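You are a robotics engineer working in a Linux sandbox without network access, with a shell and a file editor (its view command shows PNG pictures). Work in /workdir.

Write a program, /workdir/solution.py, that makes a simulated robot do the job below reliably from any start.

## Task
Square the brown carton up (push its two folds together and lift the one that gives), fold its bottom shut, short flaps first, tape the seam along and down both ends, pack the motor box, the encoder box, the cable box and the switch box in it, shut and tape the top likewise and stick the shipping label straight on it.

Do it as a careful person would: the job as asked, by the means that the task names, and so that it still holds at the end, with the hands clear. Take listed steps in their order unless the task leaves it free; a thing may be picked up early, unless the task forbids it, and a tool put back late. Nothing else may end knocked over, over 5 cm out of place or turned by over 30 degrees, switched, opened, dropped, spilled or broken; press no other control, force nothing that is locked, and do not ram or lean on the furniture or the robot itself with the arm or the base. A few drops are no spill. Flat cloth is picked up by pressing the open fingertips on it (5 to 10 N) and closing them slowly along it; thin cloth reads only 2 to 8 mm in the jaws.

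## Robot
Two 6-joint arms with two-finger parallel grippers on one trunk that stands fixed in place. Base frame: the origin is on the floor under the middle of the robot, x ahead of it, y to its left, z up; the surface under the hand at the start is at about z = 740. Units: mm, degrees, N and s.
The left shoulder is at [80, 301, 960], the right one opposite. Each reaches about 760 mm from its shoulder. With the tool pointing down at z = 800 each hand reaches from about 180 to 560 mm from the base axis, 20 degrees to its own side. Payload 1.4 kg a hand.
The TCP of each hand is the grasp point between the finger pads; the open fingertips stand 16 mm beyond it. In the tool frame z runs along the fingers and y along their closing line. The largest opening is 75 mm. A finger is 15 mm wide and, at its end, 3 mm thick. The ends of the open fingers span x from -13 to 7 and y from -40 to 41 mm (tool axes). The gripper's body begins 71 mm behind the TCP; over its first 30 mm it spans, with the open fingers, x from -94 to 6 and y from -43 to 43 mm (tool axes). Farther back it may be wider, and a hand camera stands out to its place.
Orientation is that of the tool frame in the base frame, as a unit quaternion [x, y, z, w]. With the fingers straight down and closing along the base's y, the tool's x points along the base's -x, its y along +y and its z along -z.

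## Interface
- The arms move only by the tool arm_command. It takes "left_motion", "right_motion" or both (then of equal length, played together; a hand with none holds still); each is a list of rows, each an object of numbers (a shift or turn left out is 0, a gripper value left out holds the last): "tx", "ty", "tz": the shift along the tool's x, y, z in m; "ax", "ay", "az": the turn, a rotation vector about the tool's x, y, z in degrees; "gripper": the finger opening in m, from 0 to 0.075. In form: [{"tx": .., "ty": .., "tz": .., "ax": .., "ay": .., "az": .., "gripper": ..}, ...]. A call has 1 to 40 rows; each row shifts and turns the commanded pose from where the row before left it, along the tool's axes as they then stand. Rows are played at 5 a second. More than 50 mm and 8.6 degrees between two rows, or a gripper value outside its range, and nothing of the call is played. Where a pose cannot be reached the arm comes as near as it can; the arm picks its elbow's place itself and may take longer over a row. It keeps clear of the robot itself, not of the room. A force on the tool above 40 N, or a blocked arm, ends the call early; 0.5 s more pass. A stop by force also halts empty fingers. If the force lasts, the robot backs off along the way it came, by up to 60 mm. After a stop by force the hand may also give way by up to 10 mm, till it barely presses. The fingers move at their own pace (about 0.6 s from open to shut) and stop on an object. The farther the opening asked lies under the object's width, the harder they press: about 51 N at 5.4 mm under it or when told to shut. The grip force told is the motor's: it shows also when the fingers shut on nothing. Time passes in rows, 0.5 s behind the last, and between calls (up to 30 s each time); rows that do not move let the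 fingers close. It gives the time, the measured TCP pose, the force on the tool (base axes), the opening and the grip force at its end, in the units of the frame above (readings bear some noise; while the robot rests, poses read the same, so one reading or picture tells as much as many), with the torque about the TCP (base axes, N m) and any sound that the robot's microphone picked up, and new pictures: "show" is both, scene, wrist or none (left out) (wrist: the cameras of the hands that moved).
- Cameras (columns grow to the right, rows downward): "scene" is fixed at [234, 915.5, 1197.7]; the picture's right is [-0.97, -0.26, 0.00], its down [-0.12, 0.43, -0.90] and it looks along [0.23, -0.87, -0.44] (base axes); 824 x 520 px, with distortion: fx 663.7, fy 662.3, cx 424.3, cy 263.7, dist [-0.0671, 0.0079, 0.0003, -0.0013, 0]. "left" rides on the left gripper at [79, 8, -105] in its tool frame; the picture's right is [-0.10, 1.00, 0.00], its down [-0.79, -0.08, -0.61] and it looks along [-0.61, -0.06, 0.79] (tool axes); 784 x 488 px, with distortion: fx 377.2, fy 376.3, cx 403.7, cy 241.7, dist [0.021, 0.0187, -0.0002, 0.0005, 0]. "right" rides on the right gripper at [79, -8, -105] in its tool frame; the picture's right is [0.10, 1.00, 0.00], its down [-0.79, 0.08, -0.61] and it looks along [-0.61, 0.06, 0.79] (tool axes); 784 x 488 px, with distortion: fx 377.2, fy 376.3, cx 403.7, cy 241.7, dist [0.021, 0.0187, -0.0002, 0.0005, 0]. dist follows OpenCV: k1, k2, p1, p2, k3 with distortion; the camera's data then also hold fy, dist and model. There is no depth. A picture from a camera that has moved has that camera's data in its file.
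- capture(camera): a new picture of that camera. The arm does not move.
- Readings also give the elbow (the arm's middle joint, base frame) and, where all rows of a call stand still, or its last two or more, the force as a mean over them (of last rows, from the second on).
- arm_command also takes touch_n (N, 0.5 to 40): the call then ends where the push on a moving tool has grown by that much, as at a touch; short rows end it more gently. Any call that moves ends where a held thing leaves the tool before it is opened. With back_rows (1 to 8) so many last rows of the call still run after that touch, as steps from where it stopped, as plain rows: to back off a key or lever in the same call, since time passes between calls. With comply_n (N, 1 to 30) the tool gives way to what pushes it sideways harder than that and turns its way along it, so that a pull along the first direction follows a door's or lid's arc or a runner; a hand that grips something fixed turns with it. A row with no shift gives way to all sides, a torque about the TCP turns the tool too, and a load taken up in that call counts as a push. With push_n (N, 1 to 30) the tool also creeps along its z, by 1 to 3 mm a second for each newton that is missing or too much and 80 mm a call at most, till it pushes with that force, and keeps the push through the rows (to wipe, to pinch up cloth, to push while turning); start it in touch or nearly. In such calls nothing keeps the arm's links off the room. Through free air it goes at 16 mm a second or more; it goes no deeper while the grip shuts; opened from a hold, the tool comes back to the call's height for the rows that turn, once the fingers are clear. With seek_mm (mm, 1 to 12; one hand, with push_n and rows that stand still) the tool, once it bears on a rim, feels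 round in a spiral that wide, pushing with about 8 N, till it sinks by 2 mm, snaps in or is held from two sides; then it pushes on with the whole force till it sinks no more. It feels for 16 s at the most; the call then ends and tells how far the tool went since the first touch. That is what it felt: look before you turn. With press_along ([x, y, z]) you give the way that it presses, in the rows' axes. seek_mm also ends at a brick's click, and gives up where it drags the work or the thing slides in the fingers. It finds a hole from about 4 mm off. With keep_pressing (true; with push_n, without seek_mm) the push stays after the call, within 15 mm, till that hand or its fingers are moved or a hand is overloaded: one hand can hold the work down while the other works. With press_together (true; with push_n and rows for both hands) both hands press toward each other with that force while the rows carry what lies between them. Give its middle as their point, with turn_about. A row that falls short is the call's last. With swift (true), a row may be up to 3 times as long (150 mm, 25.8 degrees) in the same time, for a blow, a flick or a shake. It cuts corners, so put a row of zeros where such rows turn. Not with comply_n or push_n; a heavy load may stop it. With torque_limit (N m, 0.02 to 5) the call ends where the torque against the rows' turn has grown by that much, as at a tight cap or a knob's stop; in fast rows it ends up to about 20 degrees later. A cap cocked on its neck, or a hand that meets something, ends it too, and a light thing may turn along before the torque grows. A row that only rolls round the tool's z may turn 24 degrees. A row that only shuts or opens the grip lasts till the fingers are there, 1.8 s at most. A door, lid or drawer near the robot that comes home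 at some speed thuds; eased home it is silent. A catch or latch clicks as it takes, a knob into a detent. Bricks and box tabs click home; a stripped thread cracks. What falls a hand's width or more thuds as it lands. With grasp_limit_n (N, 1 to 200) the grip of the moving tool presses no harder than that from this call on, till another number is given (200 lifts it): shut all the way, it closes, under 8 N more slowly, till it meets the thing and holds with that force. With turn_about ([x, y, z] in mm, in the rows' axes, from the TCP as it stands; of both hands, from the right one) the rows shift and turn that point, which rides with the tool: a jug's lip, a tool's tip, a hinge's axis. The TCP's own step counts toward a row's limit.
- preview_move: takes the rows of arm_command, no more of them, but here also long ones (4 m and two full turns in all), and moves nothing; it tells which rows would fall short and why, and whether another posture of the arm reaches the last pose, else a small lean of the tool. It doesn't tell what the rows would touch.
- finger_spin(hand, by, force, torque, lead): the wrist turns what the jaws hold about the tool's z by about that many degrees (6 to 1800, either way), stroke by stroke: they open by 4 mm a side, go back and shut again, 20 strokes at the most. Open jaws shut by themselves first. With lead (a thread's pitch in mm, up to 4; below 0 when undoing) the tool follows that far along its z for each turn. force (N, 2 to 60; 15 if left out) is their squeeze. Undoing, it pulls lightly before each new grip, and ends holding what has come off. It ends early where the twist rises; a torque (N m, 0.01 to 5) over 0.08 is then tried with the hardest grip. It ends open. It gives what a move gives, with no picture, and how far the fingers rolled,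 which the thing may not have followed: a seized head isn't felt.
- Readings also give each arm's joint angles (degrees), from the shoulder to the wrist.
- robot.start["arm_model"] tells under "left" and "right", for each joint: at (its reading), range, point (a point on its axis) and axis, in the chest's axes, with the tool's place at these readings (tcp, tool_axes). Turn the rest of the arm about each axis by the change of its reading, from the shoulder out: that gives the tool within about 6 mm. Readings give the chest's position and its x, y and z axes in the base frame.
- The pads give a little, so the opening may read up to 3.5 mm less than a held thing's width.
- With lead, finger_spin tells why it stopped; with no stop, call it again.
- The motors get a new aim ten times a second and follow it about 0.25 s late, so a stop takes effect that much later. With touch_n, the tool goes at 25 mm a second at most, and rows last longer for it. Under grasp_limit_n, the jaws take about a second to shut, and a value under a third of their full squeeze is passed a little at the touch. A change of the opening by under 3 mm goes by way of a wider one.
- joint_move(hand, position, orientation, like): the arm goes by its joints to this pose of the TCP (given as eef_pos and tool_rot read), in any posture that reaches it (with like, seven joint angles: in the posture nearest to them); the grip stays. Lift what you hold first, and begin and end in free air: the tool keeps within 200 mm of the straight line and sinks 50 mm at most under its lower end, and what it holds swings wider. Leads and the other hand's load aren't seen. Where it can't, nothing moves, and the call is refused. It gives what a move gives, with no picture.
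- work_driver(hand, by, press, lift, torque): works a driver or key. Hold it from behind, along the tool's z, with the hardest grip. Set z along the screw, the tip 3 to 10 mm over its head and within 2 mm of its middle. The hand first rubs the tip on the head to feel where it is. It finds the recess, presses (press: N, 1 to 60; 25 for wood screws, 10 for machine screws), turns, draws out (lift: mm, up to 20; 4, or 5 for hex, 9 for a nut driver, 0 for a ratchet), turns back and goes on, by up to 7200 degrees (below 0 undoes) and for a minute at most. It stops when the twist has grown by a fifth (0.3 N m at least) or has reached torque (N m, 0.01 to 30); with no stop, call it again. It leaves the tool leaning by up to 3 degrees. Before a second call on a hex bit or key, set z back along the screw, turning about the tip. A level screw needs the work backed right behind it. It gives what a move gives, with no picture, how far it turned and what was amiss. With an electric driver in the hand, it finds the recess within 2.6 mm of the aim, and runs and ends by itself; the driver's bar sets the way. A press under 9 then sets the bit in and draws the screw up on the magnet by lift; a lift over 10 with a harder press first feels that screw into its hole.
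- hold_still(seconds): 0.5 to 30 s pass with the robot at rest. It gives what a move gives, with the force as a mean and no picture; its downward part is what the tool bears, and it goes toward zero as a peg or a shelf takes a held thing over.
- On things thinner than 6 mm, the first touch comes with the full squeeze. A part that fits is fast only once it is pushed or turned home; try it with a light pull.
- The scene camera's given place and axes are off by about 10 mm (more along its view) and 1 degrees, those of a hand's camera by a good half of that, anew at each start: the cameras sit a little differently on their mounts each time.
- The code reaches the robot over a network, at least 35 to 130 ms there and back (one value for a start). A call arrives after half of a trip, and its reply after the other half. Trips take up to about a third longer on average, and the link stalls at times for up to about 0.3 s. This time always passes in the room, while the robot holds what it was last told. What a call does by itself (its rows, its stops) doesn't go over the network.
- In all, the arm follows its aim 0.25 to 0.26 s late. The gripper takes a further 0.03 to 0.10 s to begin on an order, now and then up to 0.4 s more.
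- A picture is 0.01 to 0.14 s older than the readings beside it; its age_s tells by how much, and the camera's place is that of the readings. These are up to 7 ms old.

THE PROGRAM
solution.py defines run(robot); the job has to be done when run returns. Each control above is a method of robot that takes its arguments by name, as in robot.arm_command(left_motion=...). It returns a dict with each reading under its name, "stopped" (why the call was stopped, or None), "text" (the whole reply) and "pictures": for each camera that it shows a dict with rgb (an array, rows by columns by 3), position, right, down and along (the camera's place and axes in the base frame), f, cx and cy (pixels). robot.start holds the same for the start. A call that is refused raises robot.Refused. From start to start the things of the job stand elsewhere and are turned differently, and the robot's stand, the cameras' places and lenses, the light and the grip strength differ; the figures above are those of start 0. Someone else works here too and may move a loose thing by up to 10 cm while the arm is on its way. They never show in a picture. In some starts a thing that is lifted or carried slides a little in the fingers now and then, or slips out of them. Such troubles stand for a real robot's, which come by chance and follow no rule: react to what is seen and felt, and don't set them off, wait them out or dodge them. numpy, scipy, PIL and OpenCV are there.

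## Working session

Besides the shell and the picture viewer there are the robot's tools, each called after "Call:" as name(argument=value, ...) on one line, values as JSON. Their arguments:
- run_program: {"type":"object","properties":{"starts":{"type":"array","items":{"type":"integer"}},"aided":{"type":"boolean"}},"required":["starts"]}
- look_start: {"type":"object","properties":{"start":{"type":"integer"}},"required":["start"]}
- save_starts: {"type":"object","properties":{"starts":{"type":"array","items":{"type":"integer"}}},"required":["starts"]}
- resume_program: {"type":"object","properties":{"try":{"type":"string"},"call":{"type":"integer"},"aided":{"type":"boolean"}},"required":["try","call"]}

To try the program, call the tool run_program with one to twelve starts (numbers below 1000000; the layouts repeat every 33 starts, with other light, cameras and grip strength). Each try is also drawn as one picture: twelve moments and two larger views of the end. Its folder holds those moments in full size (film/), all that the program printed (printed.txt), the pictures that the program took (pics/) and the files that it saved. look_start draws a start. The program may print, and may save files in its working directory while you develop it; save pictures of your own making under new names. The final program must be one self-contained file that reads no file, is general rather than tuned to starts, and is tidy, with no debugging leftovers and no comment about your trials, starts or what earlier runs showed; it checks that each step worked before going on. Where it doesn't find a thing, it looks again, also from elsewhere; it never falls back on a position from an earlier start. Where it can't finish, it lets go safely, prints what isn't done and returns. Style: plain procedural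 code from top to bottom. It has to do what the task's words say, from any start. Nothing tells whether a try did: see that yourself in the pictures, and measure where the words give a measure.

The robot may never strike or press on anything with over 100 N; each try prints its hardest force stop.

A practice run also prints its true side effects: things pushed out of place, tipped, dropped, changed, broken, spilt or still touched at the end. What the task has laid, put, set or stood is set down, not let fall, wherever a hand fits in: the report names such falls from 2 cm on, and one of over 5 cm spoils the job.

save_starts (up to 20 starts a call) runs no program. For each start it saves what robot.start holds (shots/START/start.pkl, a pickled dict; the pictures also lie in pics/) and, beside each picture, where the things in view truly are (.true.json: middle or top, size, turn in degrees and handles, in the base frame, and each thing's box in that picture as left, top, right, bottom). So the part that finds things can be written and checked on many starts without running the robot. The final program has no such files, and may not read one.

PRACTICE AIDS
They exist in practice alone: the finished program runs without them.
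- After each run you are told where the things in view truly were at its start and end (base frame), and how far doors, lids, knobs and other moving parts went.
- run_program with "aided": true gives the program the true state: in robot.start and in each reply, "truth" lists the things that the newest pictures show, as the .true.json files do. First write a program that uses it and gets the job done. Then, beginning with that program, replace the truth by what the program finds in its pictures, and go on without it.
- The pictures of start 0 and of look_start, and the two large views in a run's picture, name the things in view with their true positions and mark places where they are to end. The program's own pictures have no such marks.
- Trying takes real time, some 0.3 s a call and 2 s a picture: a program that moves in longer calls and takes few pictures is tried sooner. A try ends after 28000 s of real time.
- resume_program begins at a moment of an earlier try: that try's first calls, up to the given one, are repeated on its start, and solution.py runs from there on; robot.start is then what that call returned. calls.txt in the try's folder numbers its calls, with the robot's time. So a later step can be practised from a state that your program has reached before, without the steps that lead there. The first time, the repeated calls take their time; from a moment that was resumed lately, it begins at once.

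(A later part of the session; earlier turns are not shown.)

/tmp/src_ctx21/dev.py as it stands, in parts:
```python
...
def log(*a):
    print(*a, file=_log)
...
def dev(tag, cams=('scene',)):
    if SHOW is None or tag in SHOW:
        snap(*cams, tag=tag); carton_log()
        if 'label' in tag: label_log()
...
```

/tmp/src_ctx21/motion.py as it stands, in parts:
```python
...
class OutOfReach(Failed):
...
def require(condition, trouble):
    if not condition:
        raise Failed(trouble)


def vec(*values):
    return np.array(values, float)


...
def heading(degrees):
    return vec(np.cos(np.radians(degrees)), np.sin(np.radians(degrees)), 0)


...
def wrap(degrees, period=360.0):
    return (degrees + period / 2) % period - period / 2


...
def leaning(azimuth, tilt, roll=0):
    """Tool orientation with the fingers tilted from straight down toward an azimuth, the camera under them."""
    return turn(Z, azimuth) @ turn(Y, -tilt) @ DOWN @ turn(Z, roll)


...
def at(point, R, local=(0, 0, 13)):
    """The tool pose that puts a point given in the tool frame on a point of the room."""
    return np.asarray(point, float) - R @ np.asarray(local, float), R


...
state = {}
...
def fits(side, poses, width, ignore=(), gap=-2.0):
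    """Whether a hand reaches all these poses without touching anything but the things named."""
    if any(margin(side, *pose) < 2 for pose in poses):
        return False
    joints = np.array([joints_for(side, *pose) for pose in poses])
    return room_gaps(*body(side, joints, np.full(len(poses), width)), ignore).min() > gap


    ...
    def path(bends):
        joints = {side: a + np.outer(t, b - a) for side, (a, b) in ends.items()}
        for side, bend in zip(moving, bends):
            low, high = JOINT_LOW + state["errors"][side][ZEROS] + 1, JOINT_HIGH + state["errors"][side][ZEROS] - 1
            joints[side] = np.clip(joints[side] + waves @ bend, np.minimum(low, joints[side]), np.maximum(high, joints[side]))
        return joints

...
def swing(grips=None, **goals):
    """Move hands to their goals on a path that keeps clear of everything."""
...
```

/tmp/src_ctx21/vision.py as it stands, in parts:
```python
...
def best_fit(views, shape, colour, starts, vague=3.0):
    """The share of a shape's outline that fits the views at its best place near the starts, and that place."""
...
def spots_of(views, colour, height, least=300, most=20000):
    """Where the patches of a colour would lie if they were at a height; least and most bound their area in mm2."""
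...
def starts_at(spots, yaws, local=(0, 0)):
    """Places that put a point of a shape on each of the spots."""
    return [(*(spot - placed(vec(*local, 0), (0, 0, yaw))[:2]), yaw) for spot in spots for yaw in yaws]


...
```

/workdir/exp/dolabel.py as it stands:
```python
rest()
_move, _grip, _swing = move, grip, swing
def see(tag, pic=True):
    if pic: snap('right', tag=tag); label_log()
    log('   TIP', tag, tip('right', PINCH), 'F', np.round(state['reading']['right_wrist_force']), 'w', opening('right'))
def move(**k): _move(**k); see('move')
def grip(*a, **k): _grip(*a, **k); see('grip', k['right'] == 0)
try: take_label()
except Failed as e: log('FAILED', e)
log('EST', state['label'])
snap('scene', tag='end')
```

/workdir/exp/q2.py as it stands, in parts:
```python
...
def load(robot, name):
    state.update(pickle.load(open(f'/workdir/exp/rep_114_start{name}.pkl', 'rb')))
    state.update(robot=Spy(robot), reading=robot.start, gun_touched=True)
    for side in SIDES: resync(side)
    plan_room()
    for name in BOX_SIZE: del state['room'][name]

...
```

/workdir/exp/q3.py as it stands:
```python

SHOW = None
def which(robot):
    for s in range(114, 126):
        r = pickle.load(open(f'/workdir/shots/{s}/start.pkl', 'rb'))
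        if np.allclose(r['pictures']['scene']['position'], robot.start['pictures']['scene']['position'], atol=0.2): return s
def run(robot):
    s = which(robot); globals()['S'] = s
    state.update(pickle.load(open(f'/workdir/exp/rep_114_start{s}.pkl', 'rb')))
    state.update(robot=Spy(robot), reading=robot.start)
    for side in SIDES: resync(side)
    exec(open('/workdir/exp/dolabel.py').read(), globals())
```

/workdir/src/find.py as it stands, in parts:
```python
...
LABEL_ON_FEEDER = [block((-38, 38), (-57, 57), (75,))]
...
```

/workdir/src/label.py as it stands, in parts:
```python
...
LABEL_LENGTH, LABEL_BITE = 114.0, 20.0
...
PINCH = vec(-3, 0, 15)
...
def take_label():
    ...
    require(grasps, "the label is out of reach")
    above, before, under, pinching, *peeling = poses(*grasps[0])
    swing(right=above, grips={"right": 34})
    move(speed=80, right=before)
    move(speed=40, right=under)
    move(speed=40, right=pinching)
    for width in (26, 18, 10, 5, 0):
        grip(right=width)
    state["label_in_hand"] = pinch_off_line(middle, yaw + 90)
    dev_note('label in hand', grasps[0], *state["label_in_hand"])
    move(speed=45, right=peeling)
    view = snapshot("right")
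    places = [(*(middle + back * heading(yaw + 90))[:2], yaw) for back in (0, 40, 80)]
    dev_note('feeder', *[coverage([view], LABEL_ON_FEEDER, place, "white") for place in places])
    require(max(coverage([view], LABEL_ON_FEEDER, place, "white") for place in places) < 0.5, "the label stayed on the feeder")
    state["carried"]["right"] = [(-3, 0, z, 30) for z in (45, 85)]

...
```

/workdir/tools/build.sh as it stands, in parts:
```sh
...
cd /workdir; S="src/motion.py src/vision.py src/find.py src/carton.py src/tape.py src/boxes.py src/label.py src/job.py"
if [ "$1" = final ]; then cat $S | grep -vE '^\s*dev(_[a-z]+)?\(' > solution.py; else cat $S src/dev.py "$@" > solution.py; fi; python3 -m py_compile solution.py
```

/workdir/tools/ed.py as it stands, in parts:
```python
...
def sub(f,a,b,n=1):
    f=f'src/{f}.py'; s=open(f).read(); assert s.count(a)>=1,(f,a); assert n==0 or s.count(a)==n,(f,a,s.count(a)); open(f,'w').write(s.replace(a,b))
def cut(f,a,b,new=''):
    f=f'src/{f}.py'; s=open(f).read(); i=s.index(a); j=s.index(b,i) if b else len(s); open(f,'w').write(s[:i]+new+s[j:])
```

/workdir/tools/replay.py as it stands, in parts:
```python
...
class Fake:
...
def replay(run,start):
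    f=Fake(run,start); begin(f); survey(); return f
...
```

View /tmp/m.png

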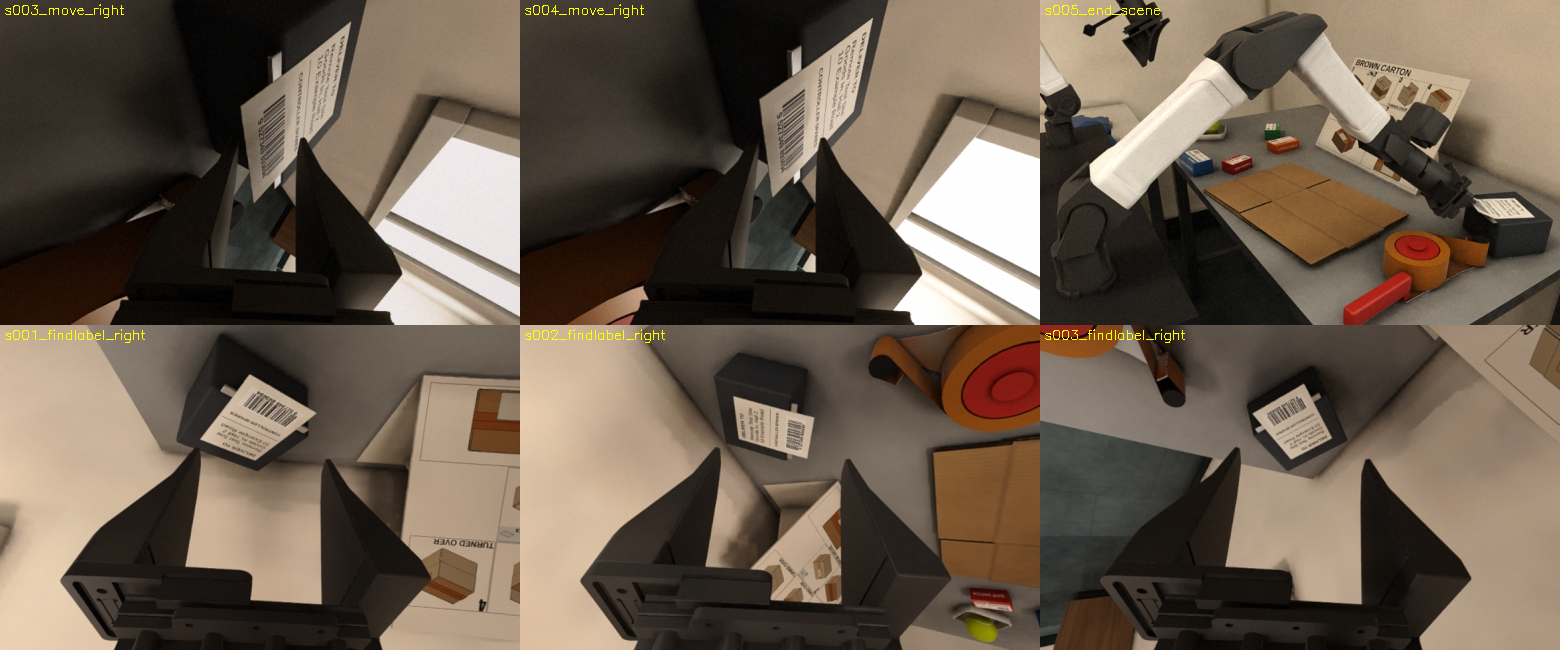

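```bash
cd /workdir && cat > /tmp/lab.py <<'EOF'
exec(open('/workdir/tools/replay.py').read())
_layer=layer
def layer2(view, colour):
    if (colour, "layer") not in view:
        mask = view["masks"][colour].copy()
        for hull in blobs(view, colour) if colour not in ("card", "grey") else ():
            cv2.fillConvexPoly(mask, hull, 255)
        if colour == "white":
            mask *= cv2.morphologyEx(view["masks"][colour], cv2.MORPH_CLOSE, np.ones((K, K), np.uint8))
        mask = 255 * np.minimum(mask, 1)
        view[colour, "layer"] = (cv2.GaussianBlur(mask, (0, 0), 1.0),
                                 cv2.resize(mask, view["free"].shape[::-1], interpolation=cv2.INTER_AREA))
    fine, coarse = view[colour, "layer"]
    return fine, (coarse / np.float32(127.5) - 1) * view["free"]
TRUE={114:(689,-316,-117),115:(661,-305,-95),116:(546,-375,-71),117:(660,-328,-120),118:(629,-349,-78),119:(739,-400,-112),120:(629,-349,-78),121:(738,-399,-62),122:(659,-389,-107),123:(627,-343,-68),124:(641,-307,-121),125:(677,-350,-103)}
for s in TRUE:
    f=Fake(f'120_start{s}',s); state.update(pickle.load(open(f'/workdir/exp/rep_114_start{s}.pkl','rb')),robot=f)
    out=f'{s} survey {state["label"][0][:2]-TRUE[s][:2]} {state["label"][1]-TRUE[s][2]:.1f} | '
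    for K in (0,9,15):
        layer=_layer if K==0 else layer2
        v=view(os.path.basename(f.pics[0])[:-4])
        fit,place=best_fit([v],LABEL_ON_FEEDER,"white",starts_at(spots_of([v],"white",75,1000,12000),(-120,-90,-60)))
        if place is None: out+=f'K{K} None | '; continue
        d=vec(*(place[:2]-TRUE[s][:2]),0); out+=f'K{K} {fit:.2f} along {d@heading(TRUE[s][2]+90):.1f} side {d@heading(TRUE[s][2]):.1f} yaw {wrap(place[2]-TRUE[s][2],180):.1f} | '
    print(out,flush=True)
EOF
python3 /tmp/lab.py
cat > /tmp/lab2.py <<'EOF'
exec(open('/workdir/tools/replay.py').read())
for s in range(114,126):
    f=Fake(f'120_start{s}',s); state.update(pickle.load(open(f'/workdir/exp/rep_114_start{s}.pkl','rb')),robot=f)
    middle,yaw=state['label']
    for B,W in ((15,((50, 60), (35, 2), (0, 0), (15, 12), (30, 42), (50, 100))),(20,((55, 60), (40, 2), (0, 0), (0, 15), (15, 25), (30, 45), (55, 100))),(17,((50, 60), (32, 4), (0, 0), (0, 15), (15, 30), (30, 50), (50, 100)))):
        bite = middle + (B - LABEL_LENGTH / 2) * heading(yaw + 90) + 73 * Z
        def poses(skew, tilt):
            return [at(bite - back * heading(yaw + 90 + skew) + lift * Z, leaning(yaw + 90 + skew, tilt, 90), PINCH) for back, lift in W]
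        print(s,B,[(skew,tilt,gap) for gap in (8,0,-4) for skew in (0,-12,12,-24,24) for tilt in (66,60,54) if fits("right", poses(skew, tilt), 34, ("feeder",), gap)][:5])
EOF
python3 /tmp/lab2.py
```

```text
114 survey [-1.7 -1. ] -0.0 | K0 0.74 along -5.7 side 2.6 yaw -0.2 | K9 0.98 along -5.3 side 2.8 yaw 0.2 | K15 0.97 along -5.3 side 2.8 yaw 0.2 | 
115 survey [-1.2  0.5] 0.5 | K0 1.00 along -6.7 side 1.6 yaw 0.7 | K9 0.98 along -6.2 side 1.5 yaw 0.4 | K15 0.98 along -6.2 side 1.5 yaw 0.4 | 
116 survey [-0.3 -2.6] 0.0 | K0 0.55 along -2.5 side -2.0 yaw -1.2 | K9 0.97 along -2.3 side 0.5 yaw 0.0 | K15 0.95 along -2.2 side 0.6 yaw 0.1 | 
117 survey [-1.3  0.4] -0.2 | K0 1.00 along -1.5 side 0.6 yaw -0.2 | K9 1.00 along -1.2 side 0.4 yaw -0.2 | K15 1.00 along -1.2 side 0.4 yaw -0.1 | 
118 survey [-1.   1.8] 1.4 | K0 0.60 along -2.5 side -0.9 yaw 0.5 | K9 0.97 along -2.2 side -0.4 yaw 0.6 | K15 0.97 along -2.2 side -0.4 yaw 0.6 | 
119 survey [ 0.6 -3.4] -0.2 | K0 1.00 along -0.4 side 4.3 yaw -0.3 | K9 1.00 along 0.2 side 4.0 yaw -0.3 | K15 1.00 along 0.2 side 4.0 yaw -0.3 | 
120 survey [-0.6  0.9] 0.8 | K0 None | K9 None | K15 None | 
121 survey [-3.1 -0.6] -0.1 | K0 0.63 along -5.7 side -3.3 yaw -0.2 | K9 0.96 along -5.2 side -2.1 yaw 0.4 | K15 0.94 along -5.2 side -2.1 yaw 0.4 | 
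122 survey [-0.   4.2] 1.5 | K0 0.77 along -5.5 side -2.0 yaw 0.9 | K9 0.98 along -5.2 side -2.1 yaw 1.1 | K15 0.97 along -5.2 side -2.0 yaw 1.3 | 
123 survey [-6.2  1.8] 1.0 | K0 0.62 along -7.1 side -4.5 yaw -0.4 | K9 0.97 along -6.6 side -4.3 yaw -0.5 | K15 0.95 along -6.6 side -4.0 yaw -0.3 | 
124 survey [-3.7  1.1] 0.9 | K0 0.53 along -5.8 side 5.1 yaw 1.7 | K9 0.95 along -5.5 side 2.2 yaw 0.7 | K15 0.91 along -5.4 side 2.2 yaw 0.7 | 
125 survey [-1.  -0.4] 0.5 | K0 1.00 along -6.2 side 1.7 yaw 0.3 | K9 1.00 along -5.7 side 1.4 yaw 0.2 | K15 1.00 along -5.7 side 1.4 yaw 0.2 | 
114 15 [(0, 66, 8), (0, 60, 8), (0, 54, 8), (12, 66, 8), (12, 60, 8)]
114 20 [(0, 66, 8), (0, 60, 8), (0, 54, 8), (12, 66, 8), (12, 60, 8)]
114 17 [(0, 66, 8), (0, 60, 8), (0, 54, 8), (12, 66, 8), (12, 60, 8)]
115 15 [(-24, 54, 0), (0, 66, -4), (0, 60, -4), (0, 54, -4), (-12, 66, -4)]
115 20 [(0, 54, 0), (-12, 60, 0), (-12, 54, 0), (12, 54, 0), (-24, 60, 0)]
115 17 [(-12, 54, 0), (-24, 60, 0), (-24, 54, 0), (0, 66, -4), (0, 60, -4)]
116 15 [(0, 54, 0), (-12, 54, 0), (12, 54, 0), (-24, 54, 0), (24, 66, 0)]
116 20 [(0, 54, 0), (-12, 54, 0), (12, 54, 0), (-24, 54, 0), (24, 66, 0)]
116 17 [(0, 66, 0), (0, 60, 0), (0, 54, 0), (-12, 66, 0), (-12, 60, 0)]
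117 15 [(0, 66, 8), (0, 60, 8), (12, 66, 8), (12, 60, 8), (12, 54, 8)]
117 20 [(0, 66, 8), (0, 60, 8), (12, 60, 8), (12, 54, 8), (24, 60, 8)]
117 17 [(0, 66, 8), (0, 60, 8), (12, 60, 8), (12, 54, 8), (24, 60, 8)]
118 15 [(0, 54, 8), (-12, 54, 8), (12, 60, 8), (12, 54, 8), (-24, 54, 8)]
118 20 [(0, 54, 8), (-12, 54, 8), (12, 60, 8), (12, 54, 8), (-24, 54, 8)]
118 17 [(0, 60, 8), (0, 54, 8), (-12, 60, 8), (-12, 54, 8), (12, 60, 8)]
119 15 [(-12, 54, 8), (0, 66, 0), (0, 60, 0), (0, 54, 0), (-12, 66, 0)]
119 20 [(0, 54, 8), (-12, 54, 8), (12, 54, 8), (0, 66, 0), (0, 60, 0)]
119 17 [(-12, 54, 8), (0, 66, 0), (0, 60, 0), (0, 54, 0), (-12, 66, 0)]
120 15 [(24, 66, 8), (24, 60, 8), (24, 54, 8), (0, 66, 0), (0, 60, 0)]
120 20 [(12, 54, 8), (24, 66, 8), (24, 60, 8), (24, 54, 8), (0, 66, 0)]
120 17 [(12, 54, 8), (24, 66, 8), (24, 60, 8), (24, 54, 8), (0, 66, 0)]
121 15 [(0, 66, 0), (0, 60, 0), (0, 54, 0), (-12, 54, 0), (-24, 54, 0)]
121 20 [(0, 66, 0), (0, 60, 0), (0, 54, 0), (-12, 54, 0), (-24, 54, 0)]
121 17 [(0, 66, 0), (0, 60, 0), (0, 54, 0), (-12, 66, 0), (-12, 60, 0)]
122 15 [(-12, 54, 8), (12, 54, 8), (-24, 66, 8), (0, 66, 0), (0, 60, 0)]
122 20 [(0, 54, 8), (-12, 54, 8), (12, 54, 8), (-24, 66, 8), (0, 66, 0)]
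122 17 [(0, 54, 8), (-12, 54, 8), (12, 54, 8), (-24, 66, 8), (0, 66, 0)]
123 15 [(0, 66, 8), (0, 60, 8), (0, 54, 8), (-12, 66, 8), (-12, 60, 8)]
123 20 [(0, 66, 8), (0, 60, 8), (0, 54, 8), (-12, 66, 8), (-12, 60, 8)]
123 17 [(0, 66, 8), (0, 60, 8), (0, 54, 8), (-12, 66, 8), (-12, 60, 8)]
124 15 [(0, 66, 8), (12, 66, 8), (12, 60, 8), (12, 54, 8), (24, 66, 8)]
124 20 [(0, 66, 8), (12, 66, 8), (12, 60, 8), (12, 54, 8), (24, 66, 8)]
124 17 [(0, 66, 8), (12, 66, 8), (12, 60, 8), (12, 54, 8), (24, 66, 8)]
125 15 [(-12, 54, 8), (0, 66, 0), (0, 60, 0), (0, 54, 0), (-12, 66, 0)]
125 20 [(-12, 54, 8), (0, 66, 0), (0, 60, 0), (0, 54, 0), (-12, 66, 0)]
125 17 [(-12, 54, 8), (0, 66, 0), (0, 60, 0), (0, 54, 0), (-12, 66, 0)]
```

```bash
cd /workdir && python3 - <<'EOF'
exec(open('/workdir/tools/ed.py').read())
sub('vision','''            cv2.fillConvexPoly(mask, hull, 255)
        mask = 255 * np.minimum(mask, 1)
''','''            cv2.fillConvexPoly(mask, hull, 255)
        if colour == "white":  # the feeder's white bar would widen the label's convex outline
            mask *= cv2.morphologyEx(view["masks"][colour], cv2.MORPH_CLOSE, np.ones((9, 9), np.uint8))
        mask = 255 * np.minimum(mask, 1)
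''')
cut('label','    def poses(skew, tilt):','    state["label_in_hand"] = pinch_off_line','''    def poses(skew, tilt):
        rise = np.interp(tilt, (54, 66), (24, 15))
        return [at(bite - back * heading(yaw + 90 + skew) + lift * Z, leaning(yaw + 90 + skew, tilt, 90), PINCH)
                for back, lift in ((52, 60), (37, 3), (0, 0), (0, rise), (15, rise + 12), (30, 52), (52, 100))]

    ways = sorted(((skew, tilt) for skew in (0, -12, 12, -24, 24) for tilt in (66, 60, 54)), key=lambda way: abs(way[0]) - 2.2 * way[1])
    grasps = [way for gap in (3, -1, -5) for way in ways if fits("right", poses(*way), 34, ("feeder",), gap)]
    require(grasps, "the label is out of reach")
    dev_grasps(grasps)
    above, before, under, pinching, *peeling = poses(*grasps[0])
    swing(right=above, grips={"right": 34})
    move(speed=80, right=before)
    move(speed=40, right=under)
    move(speed=40, right=pinching, grips={"right": 24})
    for width in (16, 8, 0, 0):
        with suppress(Failed):
            grip(right=width)
''')
s=open('src/dev.py').read()
s+='''
def dev_grasps(grasps):
    log('   GRASPS', grasps[:6])
    if globals().get('STEEP'): grasps.insert(0, next(g for g in grasps if g[1] == 54))
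'''
open('src/dev.py','w').write(s)
EOF
sed -i '1i STEEP = S in (119, 125, 120, 122, 118)' exp/dolabel.py && tools/build.sh exp/q3.py
```

```text
(no output)
```

Call:
run_program(starts=[115,116,118,119,120,122,124,125], aided=true)

```text
start 115: the program ran to its end; ended at 22 s after 22 calls; force stops 0; side effects: spares label is still touched; picture: runs/121_start115/film.png
truly, at the start (base frame, mm): brown carton middle [426.0, 119.0, 742.0], turned -84.0 degrees; motor box middle [394.0, 357.0, 760.0], turned 22.0 degrees; brown carton inside top [381.0, 114.0, 828.0], turned -84.0 degrees; encoder box middle [650.0, 477.0, 757.0], turned 119.0 degrees; cable box middle [638.0, 320.0, 754.0], turned -173.0 degrees; switch box middle [751.0, 454.0, 755.0], turned -69.0 degrees; shipping label middle [661.0, -305.0, 815.0], turned -95.0 degrees; brown carton back bottom flap middle [349.0, -60.0, 752.0], turned to 0.0 degrees (shut 90.0, open 0.0); brown carton right bottom flap middle [357.0, -94.0, 745.0], turned to -0.0 degrees (shut 90.0, open 0.0); brown carton front bottom flap middle [332.0, 109.0, 742.0], turned to 0.0 degrees (shut 90.0, open 0.0); brown carton back wall middle [443.0, -50.0, 752.0], turned to 178.0 degrees (shut 90.0, open 0.0); brown carton left bottom flap middle [333.0, 145.0, 749.0], turned to 0.0 degrees (shut 90.0, open 0.0); brown carton right wall middle [446.0, -85.0, 745.0], turned to 2.0 degrees (shut 90.0, open 0.0); blue shorts middle [76.0, 693.0, 766.0], its own corners (two of the hem, then the upper outer ends) [[126.0, 678.0, 741.0], [44.0, 648.0, 741.0], [33.0, 705.0, 761.0], [41.0, 724.0, 741.0]], the middle of its top edge [-6.0, 673.0, 759.0], 28% lying open; brown carton left wall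 middle [422.0, 154.0, 749.0], turned to 2.0 degrees (shut 90.0, open 0.0); tennis ball middle [437.0, 510.0, 777.0], turned -83.0 degrees
truly, at the end (base frame, mm): brown carton middle [426.0, 119.0, 742.0], turned -84.0 degrees; motor box middle [394.0, 357.0, 760.0], turned 22.0 degrees; brown carton inside top [381.0, 114.0, 828.0], turned -84.0 degrees; encoder box middle [650.0, 477.0, 757.0], turned 119.0 degrees; cable box middle [638.0, 320.0, 754.0], turned -173.0 degrees; switch box middle [751.0, 454.0, 755.0], turned -69.0 degrees; shipping label middle [603.0, -301.0, 880.0], turned -95.0 degrees; red tape gun middle [444.0, -306.0, 769.0], turned 10.0 degrees; label feeder middle [687.0, -308.0, 777.0], turned -95.0 degrees; brown carton right wall middle [446.0, -85.0, 745.0], turned to 2.0 degrees (shut 90.0, open 0.0); brown carton back top flap middle [536.0, -41.0, 752.0], turned to 0.0 degrees (shut 90.0, open 0.0); brown carton back wall middle [443.0, -50.0, 752.0], turned to 178.0 degrees (shut 90.0, open 0.0); brown carton right bottom flap middle [357.0, -94.0, 745.0], turned to -0.0 degrees (shut 90.0, open 0.0); brown carton left bottom flap middle [333.0, 145.0, 749.0], turned to 0.0 degrees (shut 90.0, open 0.0); tennis ball middle [437.0, 510.0, 777.0], turned -83.0 degrees; brown carton back bottom flap middle [349.0, -60.0, 752.0], turned to 0.0 degrees (shut 90.0, open 0.0)
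truly, parts that move: brown carton back bottom flap turns from 90 (shut) to 0 (open) degrees: 0 at the start, 0 to 0 on the way, 0 at the end; brown carton right bottom flap turns from 90 (shut) to 0 (open) degrees: -0 at the start, -0 to -0 on the way, -0 at the end; brown carton front bottom flap turns from 90 (shut) to 0 (open) degrees: 0 at the start, 0 to 0 on the way, 0 at the end; brown carton back wall turns from 90 (shut) to 0 (open) degrees: 178 at the start, 178 to 178 on the way, 178 at the end; brown carton left bottom flap turns from 90 (shut) to 0 (open) degrees: 0 at the start, 0 to 0 on the way, 0 at the end; brown carton right wall turns from 90 (shut) to 0 (open) degrees: 2 at the start, 2 to 2 on the way, 2 at the end; brown carton left wall turns from 90 (shut) to 0 (open) degrees: 2 at the start, 2 to 2 on the way, 2 at the end; brown carton left top flap turns from 90 (shut) to 0 (open) degrees: 0 at the start, 0 to 0 on the way, 0 at the end

start 116: the program ran to its end; ended at 21 s after 22 calls; force stops 0; side effects: spares label is still touched; picture: runs/121_start116/film.png
truly, at the start (base frame, mm): brown carton middle [270.0, 43.0, 742.0], turned -78.0 degrees; motor box middle [288.0, 220.0, 760.0], turned 5.0 degrees; brown carton inside top [226.0, 34.0, 828.0], turned -78.0 degrees; encoder box middle [421.0, 314.0, 757.0], turned -60.0 degrees; cable box middle [481.0, 41.0, 754.0], turned -8.0 degrees; switch box middle [537.0, 201.0, 755.0], turned 78.0 degrees; shipping label middle [546.0, -375.0, 815.0], turned -71.0 degrees; brown carton back wall middle [304.0, -124.0, 752.0], turned to 178.0 degrees (shut 90.0, open 0.0); brown carton back bottom flap middle [212.0, -143.0, 752.0], turned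 to 0.0 degrees (shut 90.0, open 0.0); brown carton left wall middle [263.0, 77.0, 749.0], turned to 2.0 degrees (shut 90.0, open 0.0); brown carton front bottom flap middle [178.0, 24.0, 742.0], turned to 0.0 degrees (shut 90.0, open 0.0); brown carton left bottom flap middle [175.0, 59.0, 749.0], turned to 0.0 degrees (shut 90.0, open 0.0); brown carton right wall middle [311.0, -158.0, 745.0], turned to 2.0 degrees (shut 90.0, open 0.0); brown carton back top flap middle [396.0, -105.0, 752.0], turned to 0.0 degrees (shut 90.0, open 0.0); brown carton front top flap middle [362.0, 61.0, 742.0], turned to 0.0 degrees (shut 90.0, open 0.0); brown carton right bottom flap middle [223.0, -176.0, 745.0], turned to -0.0 degrees (shut 90.0, open 0.0)
truly, at the end (base frame, mm): brown carton middle [270.0, 43.0, 742.0], turned -78.0 degrees; motor box middle [288.0, 220.0, 760.0], turned 5.0 degrees; brown carton inside top [226.0, 34.0, 828.0], turned -78.0 degrees; encoder box middle [421.0, 314.0, 757.0], turned -60.0 degrees; cable box middle [481.0, 41.0, 754.0], turned -8.0 degrees; switch box middle [537.0, 201.0, 755.0], turned 78.0 degrees; shipping label middle [502.0, -410.0, 881.0], turned -65.0 degrees; label feeder middle [571.0, -366.0, 777.0], turned -71.0 degrees; red tape gun middle [304.0, -402.0, 769.0], turned 17.0 degrees; tennis ball middle [279.0, 375.0, 777.0], turned -99.0 degrees; white dish middle [279.0, 375.0, 751.0], turned -99.0 degrees; brown carton right top flap middle [399.0, -140.0, 745.0], turned to -0.0 degrees (shut 90.0, open 0.0); brown carton right wall middle [311.0, -158.0, 745.0], turned to 2.0 degrees (shut 90.0, open 0.0); brown carton back top flap middle [396.0, -105.0, 752.0], turned to 0.0 degrees (shut 90.0, open 0.0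); brown carton back wall middle [304.0, -124.0, 752.0], turned to 178.0 degrees (shut 90.0, open 0.0); brown carton left top flap middle [351.0, 95.0, 749.0], turned to 0.0 degrees (shut 90.0, open 0.0)
truly, parts that move: brown carton back wall turns from 90 (shut) to 0 (open) degrees: 178 at the start, 178 to 178 on the way, 178 at the end; brown carton back bottom flap turns from 90 (shut) to 0 (open) degrees: 0 at the start, 0 to 0 on the way, 0 at the end; brown carton left wall turns from 90 (shut) to 0 (open) degrees: 2 at the start, 2 to 2 on the way, 2 at the end; brown carton front bottom flap turns from 90 (shut) to 0 (open) degrees: 0 at the start, 0 to 0 on the way, 0 at the end; brown carton left bottom flap turns from 90 (shut) to 0 (open) degrees: 0 at the start, 0 to 0 on the way, 0 at the end; brown carton right wall turns from 90 (shut) to 0 (open) degrees: 2 at the start, 2 to 2 on the way, 2 at the end; brown carton back top flap turns from 90 (shut) to 0 (open) degrees: 0 at the start, 0 to 0 on the way, 0 at the end; brown carton front top flap turns from 90 (shut) to 0 (open) degrees: 0 at the start, 0 to 0 on the way, 0 at the end

start 118: the program ran to its end; ended at 22 s after 22 calls; force stops 0; side effects: spares label is still touched; picture: runs/121_start118/film.png
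truly, at the start (base frame, mm): brown carton middle [358.0, 5.0, 742.0], turned -90.0 degrees; motor box middle [221.0, 200.0, 760.0], turned -45.0 degrees; brown carton inside top [313.0, 5.0, 828.0], turned -90.0 degrees; encoder box middle [467.0, 250.0, 757.0], turned 100.0 degrees; cable box middle [523.0, 363.0, 754.0], turned -163.0 degrees; switch box middle [254.0, 326.0, 755.0], turned -60.0 degrees; shipping label middle [629.0, -349.0, 815.0], turned -78.0 degrees; brown carton back wall middle [357.0, -165.0, 752.0], turned to 178.0 degrees (shut 90.0, open 0.0); brown carton back bottom flap middle [264.0, -164.0, 752.0], turned to 0.0 degrees (shut 90.0, open 0.0); brown carton right wall middle [357.0, -200.0, 745.0], turned to 2.0 degrees (shut 90.0, open 0.0); brown carton right bottom flap middle [267.0, -199.0, 745.0], turned to -0.0 degrees (shut 90.0, open 0.0); brown carton front bottom flap middle [264.0, 6.0, 742.0], turned to 0.0 degrees (shut 90.0, open 0.0); brown carton back top flap middle [451.0, -165.0, 752.0], turned to 0.0 degrees (shut 90.0, open 0.0); brown carton left wall middle [358.0, 41.0, 749.0], turned to 2.0 degrees (shut 90.0, open 0.0); brown carton left bottom flap middle [268.0, 41.0, 749.0], turned to 0.0 degrees (shut 90.0, open 0.0); brown carton front top flap middle [452.0, 5.0, 742.0], turned to 0.0 degrees (shut 90.0, open 0.0)
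truly, at the end (base frame, mm): brown carton middle [358.0, 5.0, 742.0], turned -90.0 degrees; motor box middle [221.0, 200.0, 760.0], turned -45.0 degrees; brown carton inside top [313.0, 5.0, 828.0], turned -90.0 degrees; encoder box middle [467.0, 250.0, 757.0], turned 100.0 degrees; cable box middle [523.0, 363.0, 754.0], turned -163.0 degrees; switch box middle [254.0, 326.0, 755.0], turned -60.0 degrees; shipping label middle [572.0, -360.0, 879.0], turned -78.0 degrees; label feeder middle [654.0, -343.0, 777.0], turned -78.0 degrees; red tape gun middle [362.0, -362.0, 769.0], turned 0.0 degrees; brown carton back top flap middle [451.0, -165.0, 752.0], turned to 0.0 degrees (shut 90.0, open 0.0); brown carton right wall middle [357.0, -200.0, 745.0], turned to 2.0 degrees (shut 90.0, open 0.0); tennis ball middle [293.0, 484.0, 777.0], turned -115.0 degrees; brown carton back wall middle [357.0, -165.0, 752.0], turned to 178.0 degrees (shut 90.0, open 0.0); white dish middle [293.0, 484.0, 751.0], turned -115.0 degrees; brown carton right bottom flap middle [267.0, -199.0, 745.0], turned to -0.0 degrees (shut 90.0, open 0.0); brown carton back bottom flap middle [264.0, -164.0, 752.0], turned to 0.0 degrees (shut 90.0, open 0.0)
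truly, parts that move: brown carton back wall turns from 90 (shut) to 0 (open) degrees: 178 at the start, 178 to 178 on the way, 178 at the end; brown carton back bottom flap turns from 90 (shut) to 0 (open) degrees: 0 at the start, 0 to 0 on the way, 0 at the end; brown carton right wall turns from 90 (shut) to 0 (open) degrees: 2 at the start, 2 to 2 on the way, 2 at the end; brown carton right bottom flap turns from 90 (shut) to 0 (open) degrees: -0 at the start, -0 to -0 on the way, -0 at the end; brown carton front bottom flap turns from 90 (shut) to 0 (open) degrees: 0 at the start, 0 to 0 on the way, 0 at the end; brown carton back top flap turns from 90 (shut) to 0 (open) degrees: 0 at the start, 0 to 0 on the way, 0 at the end; brown carton left wall turns from 90 (shut) to 0 (open) degrees: 2 at the start, 2 to 2 on the way, 2 at the end; brown carton left bottom flap turns from 90 (shut) to 0 (open) degrees: 0 at the start, 0 to 0 on the way, 0 at the end

start 119: the program ran to its end; ended at 22 s after 22 calls; force stops 0; side effects: spares label is still touched; picture: runs/121_start119/film.png
truly, at the start (base frame, mm): brown carton middle [487.0, 9.0, 742.0], turned -81.0 degrees; motor box middle [364.0, 247.0, 760.0], turned 96.0 degrees; brown carton inside top [443.0, 2.0, 828.0], turned -81.0 degrees; encoder box middle [668.0, 386.0, 757.0], turned -119.0 degrees; cable box middle [640.0, 262.0, 754.0], turned -174.0 degrees; switch box middle [460.0, 190.0, 755.0], turned 19.0 degrees; shipping label middle [739.0, -400.0, 815.0], turned -112.0 degrees; brown carton back bottom flap middle [420.0, -174.0, 752.0], turned to 0.0 degrees (shut 90.0, open 0.0); blue shorts middle [126.0, 593.0, 766.0], its own corners (two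 of the hem, then the upper outer ends) [[176.0, 578.0, 741.0], [94.0, 547.0, 741.0], [83.0, 605.0, 761.0], [91.0, 624.0, 741.0]], the middle of its top edge [44.0, 573.0, 759.0], 28% lying open; brown carton right bottom flap middle [429.0, -208.0, 745.0], turned to -0.0 degrees (shut 90.0, open 0.0); brown carton front bottom flap middle [394.0, -6.0, 742.0], turned to 0.0 degrees (shut 90.0, open 0.0); brown carton left bottom flap middle [392.0, 30.0, 749.0], turned to 0.0 degrees (shut 90.0, open 0.0); tennis ball middle [492.0, 500.0, 777.0], turned -117.0 degrees; brown carton back wall middle [512.0, -159.0, 752.0], turned to 178.0 degrees (shut 90.0, open 0.0); white dish middle [492.0, 500.0, 751.0], turned -117.0 degrees; brown carton right wall middle [518.0, -194.0, 745.0], turned to 2.0 degrees (shut 90.0, open 0.0)
truly, at the end (base frame, mm): brown carton middle [487.0, 9.0, 742.0], turned -81.0 degrees; motor box middle [364.0, 247.0, 760.0], turned 96.0 degrees; brown carton inside top [443.0, 2.0, 828.0], turned -81.0 degrees; encoder box middle [668.0, 386.0, 757.0], turned -119.0 degrees; cable box middle [640.0, 262.0, 754.0], turned -174.0 degrees; switch box middle [460.0, 190.0, 755.0], turned 19.0 degrees; shipping label middle [684.0, -380.0, 877.0], turned -111.0 degrees; red tape gun middle [509.0, -411.0, 769.0], turned 8.0 degrees; label feeder middle [763.0, -410.0, 777.0], turned -112.0 degrees; brown carton right top flap middle [607.0, -180.0, 745.0], turned to -0.0 degrees (shut 90.0, open 0.0); brown carton right wall middle [518.0, -194.0, 745.0], turned to 2.0 degrees (shut 90.0, open 0.0); brown carton back top flap middle [605.0, -145.0, 752.0], turned to 0.0 degrees (shut 90.0, open 0.0); brown carton back wall middle [512.0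, -159.0, 752.0], turned to 178.0 degrees (shut 90.0, open 0.0); brown carton right bottom flap middle [429.0, -208.0, 745.0], turned to -0.0 degrees (shut 90.0, open 0.0); brown carton back bottom flap middle [420.0, -174.0, 752.0], turned to 0.0 degrees (shut 90.0, open 0.0); tennis ball middle [492.0, 500.0, 777.0], turned -117.0 degrees
truly, parts that move: brown carton back bottom flap turns from 90 (shut) to 0 (open) degrees: 0 at the start, 0 to 0 on the way, 0 at the end; brown carton right bottom flap turns from 90 (shut) to 0 (open) degrees: -0 at the start, -0 to -0 on the way, -0 at the end; brown carton front bottom flap turns from 90 (shut) to 0 (open) degrees: 0 at the start, 0 to 0 on the way, 0 at the end; brown carton left bottom flap turns from 90 (shut) to 0 (open) degrees: 0 at the start, 0 to 0 on the way, 0 at the end; brown carton back wall turns from 90 (shut) to 0 (open) degrees: 178 at the start, 178 to 178 on the way, 178 at the end; brown carton right wall turns from 90 (shut) to 0 (open) degrees: 2 at the start, 2 to 2 on the way, 2 at the end; brown carton right top flap turns from 90 (shut) to 0 (open) degrees: -0 at the start, -0 to -0 on the way, -0 at the end; brown carton back top flap turns from 90 (shut) to 0 (open) degrees: 0 at the start, 0 to 0 on the way, 0 at the end

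start 120: the program ran to its end; ended at 25 s after 25 calls; force stops 0; side effects: spares label is still touched; picture: runs/121_start120/film.png
truly, at the start (base frame, mm): brown carton middle [467.0, 118.0, 742.0], turned -90.0 degrees; motor box middle [305.0, 279.0, 760.0], turned -170.0 degrees; brown carton inside top [422.0, 118.0, 828.0], turned -90.0 degrees; encoder box middle [437.0, 309.0, 757.0], turned -113.0 degrees; cable box middle [525.0, 335.0, 754.0], turned -89.0 degrees; switch box middle [614.0, 353.0, 755.0], turned -18.0 degrees; shipping label middle [629.0, -349.0, 815.0], turned -78.0 degrees; tennis ball middle [375.0, 482.0, 777.0], turned -88.0 degrees; brown carton back bottom flap middle [374.0, -52.0, 752.0], turned to 0.0 degrees (shut 90.0, open 0.0); brown carton right bottom flap middle [378.0, -87.0, 745.0], turned to -0.0 degrees (shut 90.0, open 0.0); white dish middle [375.0, 482.0, 751.0], turned -88.0 degrees; brown carton front bottom flap middle [373.0, 118.0, 742.0], turned to 0.0 degrees (shut 90.0, open 0.0); brown carton back wall middle [468.0, -52.0, 752.0], turned to 178.0 degrees (shut 90.0, open 0.0); brown carton left bottom flap middle [377.0, 153.0, 749.0], turned to 0.0 degrees (shut 90.0, open 0.0); brown carton right wall middle [468.0, -87.0, 745.0], turned to 2.0 degrees (shut 90.0, open 0.0); brown carton left wall middle [467.0, 153.0, 749.0], turned to 2.0 degrees (shut 90.0, open 0.0)
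truly, at the end (base frame, mm): brown carton middle [467.0, 118.0, 742.0], turned -90.0 degrees; motor box middle [305.0, 279.0, 760.0], turned -170.0 degrees; brown carton inside top [422.0, 118.0, 828.0], turned -90.0 degrees; encoder box middle [437.0, 309.0, 757.0], turned -113.0 degrees; cable box middle [525.0, 335.0, 754.0], turned -89.0 degrees; switch box middle [614.0, 353.0, 755.0], turned -18.0 degrees; shipping label middle [573.0, -362.0, 878.0], turned -78.0 degrees; red tape gun middle [399.0, -316.0, 769.0], turned 7.0 degrees; label feeder middle [654.0, -343.0, 777.0], turned -78.0 degrees; tennis ball middle [375.0, 482.0, 777.0], turned -88.0 degrees; brown carton right top flap middle [558.0, -86.0, 745.0], turned to -0.0 degrees (shut 90.0, open 0.0); brown carton right wall middle [468.0, -87.0, 745.0], turned to 2.0 degrees (shut 90.0, open 0.0); white dish middle [375.0, 482.0, 751.0], turned -88.0 degrees; brown carton left bottom flap middle [377.0, 153.0, 749.0], turned to 0.0 degrees (shut 90.0, open 0.0); brown carton back top flap middle [562.0, -51.0, 752.0], turned to 0.0 degrees (shut 90.0, open 0.0); brown carton back wall middle [468.0, -52.0, 752.0], turned to 178.0 degrees (shut 90.0, open 0.0)
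truly, parts that move: brown carton back bottom flap turns from 90 (shut) to 0 (open) degrees: 0 at the start, 0 to 0 on the way, 0 at the end; brown carton right bottom flap turns from 90 (shut) to 0 (open) degrees: -0 at the start, -0 to -0 on the way, -0 at the end; brown carton front bottom flap turns from 90 (shut) to 0 (open) degrees: 0 at the start, 0 to 0 on the way, 0 at the end; brown carton back wall turns from 90 (shut) to 0 (open) degrees: 178 at the start, 178 to 178 on the way, 178 at the end; brown carton left bottom flap turns from 90 (shut) to 0 (open) degrees: 0 at the start, 0 to 0 on the way, 0 at the end; brown carton right wall turns from 90 (shut) to 0 (open) degrees: 2 at the start, 2 to 2 on the way, 2 at the end; brown carton left wall turns from 90 (shut) to 0 (open) degrees: 2 at the start, 2 to 2 on the way, 2 at the end; brown carton right top flap turns from 90 (shut) to 0 (open) degrees: -0 at the start, -0 to -0 on the way, -0 at the end

start 122: the program ran to its end; ended at 24 s after 22 calls; force stops 0; side effects: spares label is still touched; picture: runs/121_start122/film.png
truly, at the start (base frame, mm): brown carton middle [462.0, -75.0, 742.0], turned -129.0 degrees; motor box middle [296.0, 283.0, 760.0], turned -160.0 degrees; brown carton inside top [427.0, -47.0, 828.0], turned -129.0 degrees; encoder box middle [436.0, 169.0, 757.0], turned 157.0 degrees; cable box middle [413.0, 280.0, 754.0], turned 124.0 degrees; switch box middle [576.0, 335.0, 755.0], turned -81.0 degrees; shipping label middle [659.0, -389.0, 815.0], turned -107.0 degrees; brown carton back bottom flap middle [282.0, -147.0, 752.0], turned to 0.0 degrees (shut 90.0, open 0.0); brown carton right bottom flap middle [263.0, -177.0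, 745.0], turned to -0.0 degrees (shut 90.0, open 0.0); brown carton back wall middle [354.0, -207.0, 752.0], turned to 178.0 degrees (shut 90.0, open 0.0); brown carton front bottom flap middle [389.0, -16.0, 742.0], turned to 0.0 degrees (shut 90.0, open 0.0); brown carton back top flap middle [427.0, -266.0, 752.0], turned to 0.0 degrees (shut 90.0, open 0.0); brown carton left bottom flap middle [415.0, 9.0, 749.0], turned to 0.0 degrees (shut 90.0, open 0.0); brown carton left wall middle [484.0, -48.0, 749.0], turned to 2.0 degrees (shut 90.0, open 0.0); brown carton front top flap middle [535.0, -135.0, 742.0], turned to 0.0 degrees (shut 90.0, open 0.0); brown carton left top flap middle [554.0, -105.0, 749.0], turned to 0.0 degrees (shut 90.0, open 0.0)
truly, at the end (base frame, mm): brown carton middle [462.0, -75.0, 742.0], turned -129.0 degrees; motor box middle [296.0, 283.0, 760.0], turned -160.0 degrees; brown carton inside top [427.0, -47.0, 828.0], turned -129.0 degrees; encoder box middle [436.0, 169.0, 757.0], turned 157.0 degrees; cable box middle [413.0, 280.0, 754.0], turned 124.0 degrees; switch box middle [576.0, 335.0, 755.0], turned -81.0 degrees; shipping label middle [603.0, -377.0, 881.0], turned -107.0 degrees; red tape gun middle [430.0, -420.0, 769.0], turned 13.0 degrees; label feeder middle [683.0, -396.0, 777.0], turned -107.0 degrees; brown carton back top flap middle [427.0, -266.0, 752.0], turned to 0.0 degrees (shut 90.0, open 0.0); brown carton front top flap middle [535.0, -135.0, 742.0], turned to 0.0 degrees (shut 90.0, open 0.0); brown carton back wall middle [354.0, -207.0, 752.0], turned to 178.0 degrees (shut 90.0, open 0.0); brown carton left top flap middle [554.0, -105.0, 749.0], turned to 0.0 degrees (shut 90.0, open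 0.0); tennis ball middle [398.0, 454.0, 777.0], turned -81.0 degrees; white dish middle [398.0, 454.0, 751.0], turned -81.0 degrees; brown carton left wall middle [484.0, -48.0, 749.0], turned to 2.0 degrees (shut 90.0, open 0.0)
truly, parts that move: brown carton back bottom flap turns from 90 (shut) to 0 (open) degrees: 0 at the start, 0 to 0 on the way, 0 at the end; brown carton right bottom flap turns from 90 (shut) to 0 (open) degrees: -0 at the start, -0 to -0 on the way, -0 at the end; brown carton back wall turns from 90 (shut) to 0 (open) degrees: 178 at the start, 178 to 178 on the way, 178 at the end; brown carton front bottom flap turns from 90 (shut) to 0 (open) degrees: 0 at the start, 0 to 0 on the way, 0 at the end; brown carton back top flap turns from 90 (shut) to 0 (open) degrees: 0 at the start, 0 to 0 on the way, 0 at the end; brown carton left bottom flap turns from 90 (shut) to 0 (open) degrees: 0 at the start, 0 to 0 on the way, 0 at the end; brown carton left wall turns from 90 (shut) to 0 (open) degrees: 2 at the start, 2 to 2 on the way, 2 at the end; brown carton front top flap turns from 90 (shut) to 0 (open) degrees: 0 at the start, 0 to 0 on the way, 0 at the end

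start 124: the program ran to its end; ended at 24 s after 22 calls; force stops 0; side effects: spares label is still touched; picture: runs/121_start124/film.png
truly, at the start (base frame, mm): brown carton middle [322.0, 116.0, 742.0], turned -92.0 degrees; motor box middle [238.0, 343.0, 760.0], turned 59.0 degrees; brown carton inside top [277.0, 117.0, 828.0], turned -92.0 degrees; encoder box middle [538.0, 250.0, 757.0], turned 150.0 degrees; cable box middle [633.0, 367.0, 754.0], turned 22.0 degrees; switch box middle [368.0, 315.0, 755.0], turned -167.0 degrees; shipping label middle [641.0, -307.0, 815.0], turned -121.0 degrees; brown carton back wall middle [316.0, -54.0, 752.0], turned to 178.0 degrees (shut 90.0, open 0.0); brown carton back bottom flap middle [223.0, -51.0, 752.0], turned to 0.0 degrees (shut 90.0, open 0.0); brown carton right bottom flap middle [225.0, -86.0, 745.0], turned to -0.0 degrees (shut 90.0, open 0.0); brown carton right wall middle [315.0, -89.0, 745.0], turned to 2.0 degrees (shut 90.0, open 0.0); brown carton back top flap middle [410.0, -57.0, 752.0], turned to 0.0 degrees (shut 90.0, open 0.0); brown carton left bottom flap middle [233.0, 154.0, 749.0], turned to 0.0 degrees (shut 90.0, open 0.0); brown carton left wall middle [323.0, 151.0, 749.0], turned to 2.0 degrees (shut 90.0, open 0.0); brown carton right top flap middle [405.0, -92.0, 745.0], turned to -0.0 degrees (shut 90.0, open 0.0); brown carton front bottom flap middle [228.0, 119.0, 742.0], turned to 0.0 degrees (shut 90.0, open 0.0)
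truly, at the end (base frame, mm): brown carton middle [322.0, 116.0, 742.0], turned -92.0 degrees; motor box middle [238.0, 343.0, 760.0], turned 59.0 degrees; brown carton inside top [277.0, 117.0, 828.0], turned -92.0 degrees; encoder box middle [538.0, 250.0, 757.0], turned 150.0 degrees; cable box middle [633.0, 367.0, 754.0], turned 22.0 degrees; switch box middle [368.0, 315.0, 755.0], turned -167.0 degrees; shipping label middle [594.0, -279.0, 888.0], turned -121.0 degrees; label feeder middle [664.0, -320.0, 777.0], turned -121.0 degrees; red tape gun middle [345.0, -296.0, 769.0], turned 2.0 degrees; brown carton right top flap middle [405.0, -92.0, 745.0], turned to -0.0 degrees (shut 90.0, open 0.0); brown carton back top flap middle [410.0, -57.0, 752.0], turned to 0.0 degrees (shut 90.0, open 0.0); tennis ball middle [387.0, 463.0, 777.0], turned -114.0 degrees; brown carton right wall middle [315.0, -89.0, 745.0], turned to 2.0 degrees (shut 90.0, open 0.0); white dish middle [387.0, 463.0, 751.0], turned -114.0 degrees; brown carton left wall middle [323.0, 151.0, 749.0], turned to 2.0 degrees (shut 90.0, open 0.0); brown carton left bottom flap middle [233.0, 154.0, 749.0], turned to 0.0 degrees (shut 90.0, open 0.0)
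truly, parts that move: brown carton back wall turns from 90 (shut) to 0 (open) degrees: 178 at the start, 178 to 178 on the way, 178 at the end; brown carton back bottom flap turns from 90 (shut) to 0 (open) degrees: 0 at the start, 0 to 0 on the way, 0 at the end; brown carton right bottom flap turns from 90 (shut) to 0 (open) degrees: -0 at the start, -0 to -0 on the way, -0 at the end; brown carton right wall turns from 90 (shut) to 0 (open) degrees: 2 at the start, 2 to 2 on the way, 2 at the end; brown carton back top flap turns from 90 (shut) to 0 (open) degrees: 0 at the start, 0 to 0 on the way, 0 at the end; brown carton left bottom flap turns from 90 (shut) to 0 (open) degrees: 0 at the start, 0 to 0 on the way, 0 at the end; brown carton left wall turns from 90 (shut) to 0 (open) degrees: 2 at the start, 2 to 2 on the way, 2 at the end; brown carton right top flap turns from 90 (shut) to 0 (open) degrees: -0 at the start, -0 to -0 on the way, -0 at the end

start 125: the program ran to its end; ended at 22 s after 22 calls; force stops 0; side effects: spares label is still touched; picture: runs/121_start125/film.png
truly, at the start (base frame, mm): brown carton middle [368.0, 60.0, 742.0], turned -84.0 degrees; motor box middle [414.0, 311.0, 760.0], turned 4.0 degrees; brown carton inside top [324.0, 56.0, 828.0], turned -84.0 degrees; encoder box middle [575.0, 245.0, 757.0], turned -40.0 degrees; cable box middle [546.0, 373.0, 754.0], turned -56.0 degrees; switch box middle [695.0, 241.0, 755.0], turned -117.0 degrees; shipping label middle [677.0, -350.0, 815.0], turned -103.0 degrees; brown carton back bottom flap middle [292.0, -118.0, 752.0], turned to 0.0 degrees (shut 90.0, open 0.0); brown carton left wall middle [365.0, 95.0, 749.0], turned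 to 2.0 degrees (shut 90.0, open 0.0); brown carton left bottom flap middle [275.0, 86.0, 749.0], turned to 0.0 degrees (shut 90.0, open 0.0); brown carton right bottom flap middle [299.0, -153.0, 745.0], turned to -0.0 degrees (shut 90.0, open 0.0); brown carton front bottom flap middle [275.0, 51.0, 742.0], turned to 0.0 degrees (shut 90.0, open 0.0); brown carton back wall middle [385.0, -109.0, 752.0], turned to 178.0 degrees (shut 90.0, open 0.0); brown carton right wall middle [389.0, -144.0, 745.0], turned to 2.0 degrees (shut 90.0, open 0.0); brown carton left top flap middle [454.0, 104.0, 749.0], turned to 0.0 degrees (shut 90.0, open 0.0); brown carton front top flap middle [462.0, 69.0, 742.0], turned to 0.0 degrees (shut 90.0, open 0.0)
truly, at the end (base frame, mm): brown carton middle [368.0, 60.0, 742.0], turned -84.0 degrees; motor box middle [414.0, 311.0, 760.0], turned 4.0 degrees; brown carton inside top [324.0, 56.0, 828.0], turned -84.0 degrees; encoder box middle [575.0, 245.0, 757.0], turned -40.0 degrees; cable box middle [546.0, 373.0, 754.0], turned -56.0 degrees; switch box middle [695.0, 241.0, 755.0], turned -117.0 degrees; shipping label middle [619.0, -341.0, 876.0], turned -103.0 degrees; red tape gun middle [452.0, -369.0, 769.0], turned 8.0 degrees; label feeder middle [703.0, -356.0, 777.0], turned -103.0 degrees; brown carton right top flap middle [478.0, -135.0, 745.0], turned to -0.0 degrees (shut 90.0, open 0.0); brown carton back top flap middle [479.0, -100.0, 752.0], turned to 0.0 degrees (shut 90.0, open 0.0); brown carton right wall middle [389.0, -144.0, 745.0], turned to 2.0 degrees (shut 90.0, open 0.0); brown carton back wall middle [385.0, -109.0, 752.0], turned to 178.0 degrees (shut 90.0, open 0.0); tennis ball middle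 [475.0, 510.0, 777.0], turned -122.0 degrees; brown carton right bottom flap middle [299.0, -153.0, 745.0], turned to -0.0 degrees (shut 90.0, open 0.0); brown carton left bottom flap middle [275.0, 86.0, 749.0], turned to 0.0 degrees (shut 90.0, open 0.0)
truly, parts that move: brown carton back bottom flap turns from 90 (shut) to 0 (open) degrees: 0 at the start, 0 to 0 on the way, 0 at the end; brown carton left wall turns from 90 (shut) to 0 (open) degrees: 2 at the start, 2 to 2 on the way, 2 at the end; brown carton left bottom flap turns from 90 (shut) to 0 (open) degrees: 0 at the start, 0 to 0 on the way, 0 at the end; brown carton right bottom flap turns from 90 (shut) to 0 (open) degrees: -0 at the start, -0 to -0 on the way, -0 at the end; brown carton front bottom flap turns from 90 (shut) to 0 (open) degrees: 0 at the start, 0 to 0 on the way, 0 at the end; brown carton back wall turns from 90 (shut) to 0 (open) degrees: 178 at the start, 178 to 178 on the way, 178 at the end; brown carton right wall turns from 90 (shut) to 0 (open) degrees: 2 at the start, 2 to 2 on the way, 2 at the end; brown carton left top flap turns from 90 (shut) to 0 (open) degrees: 0 at the start, 0 to 0 on the way, 0 at the end
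```

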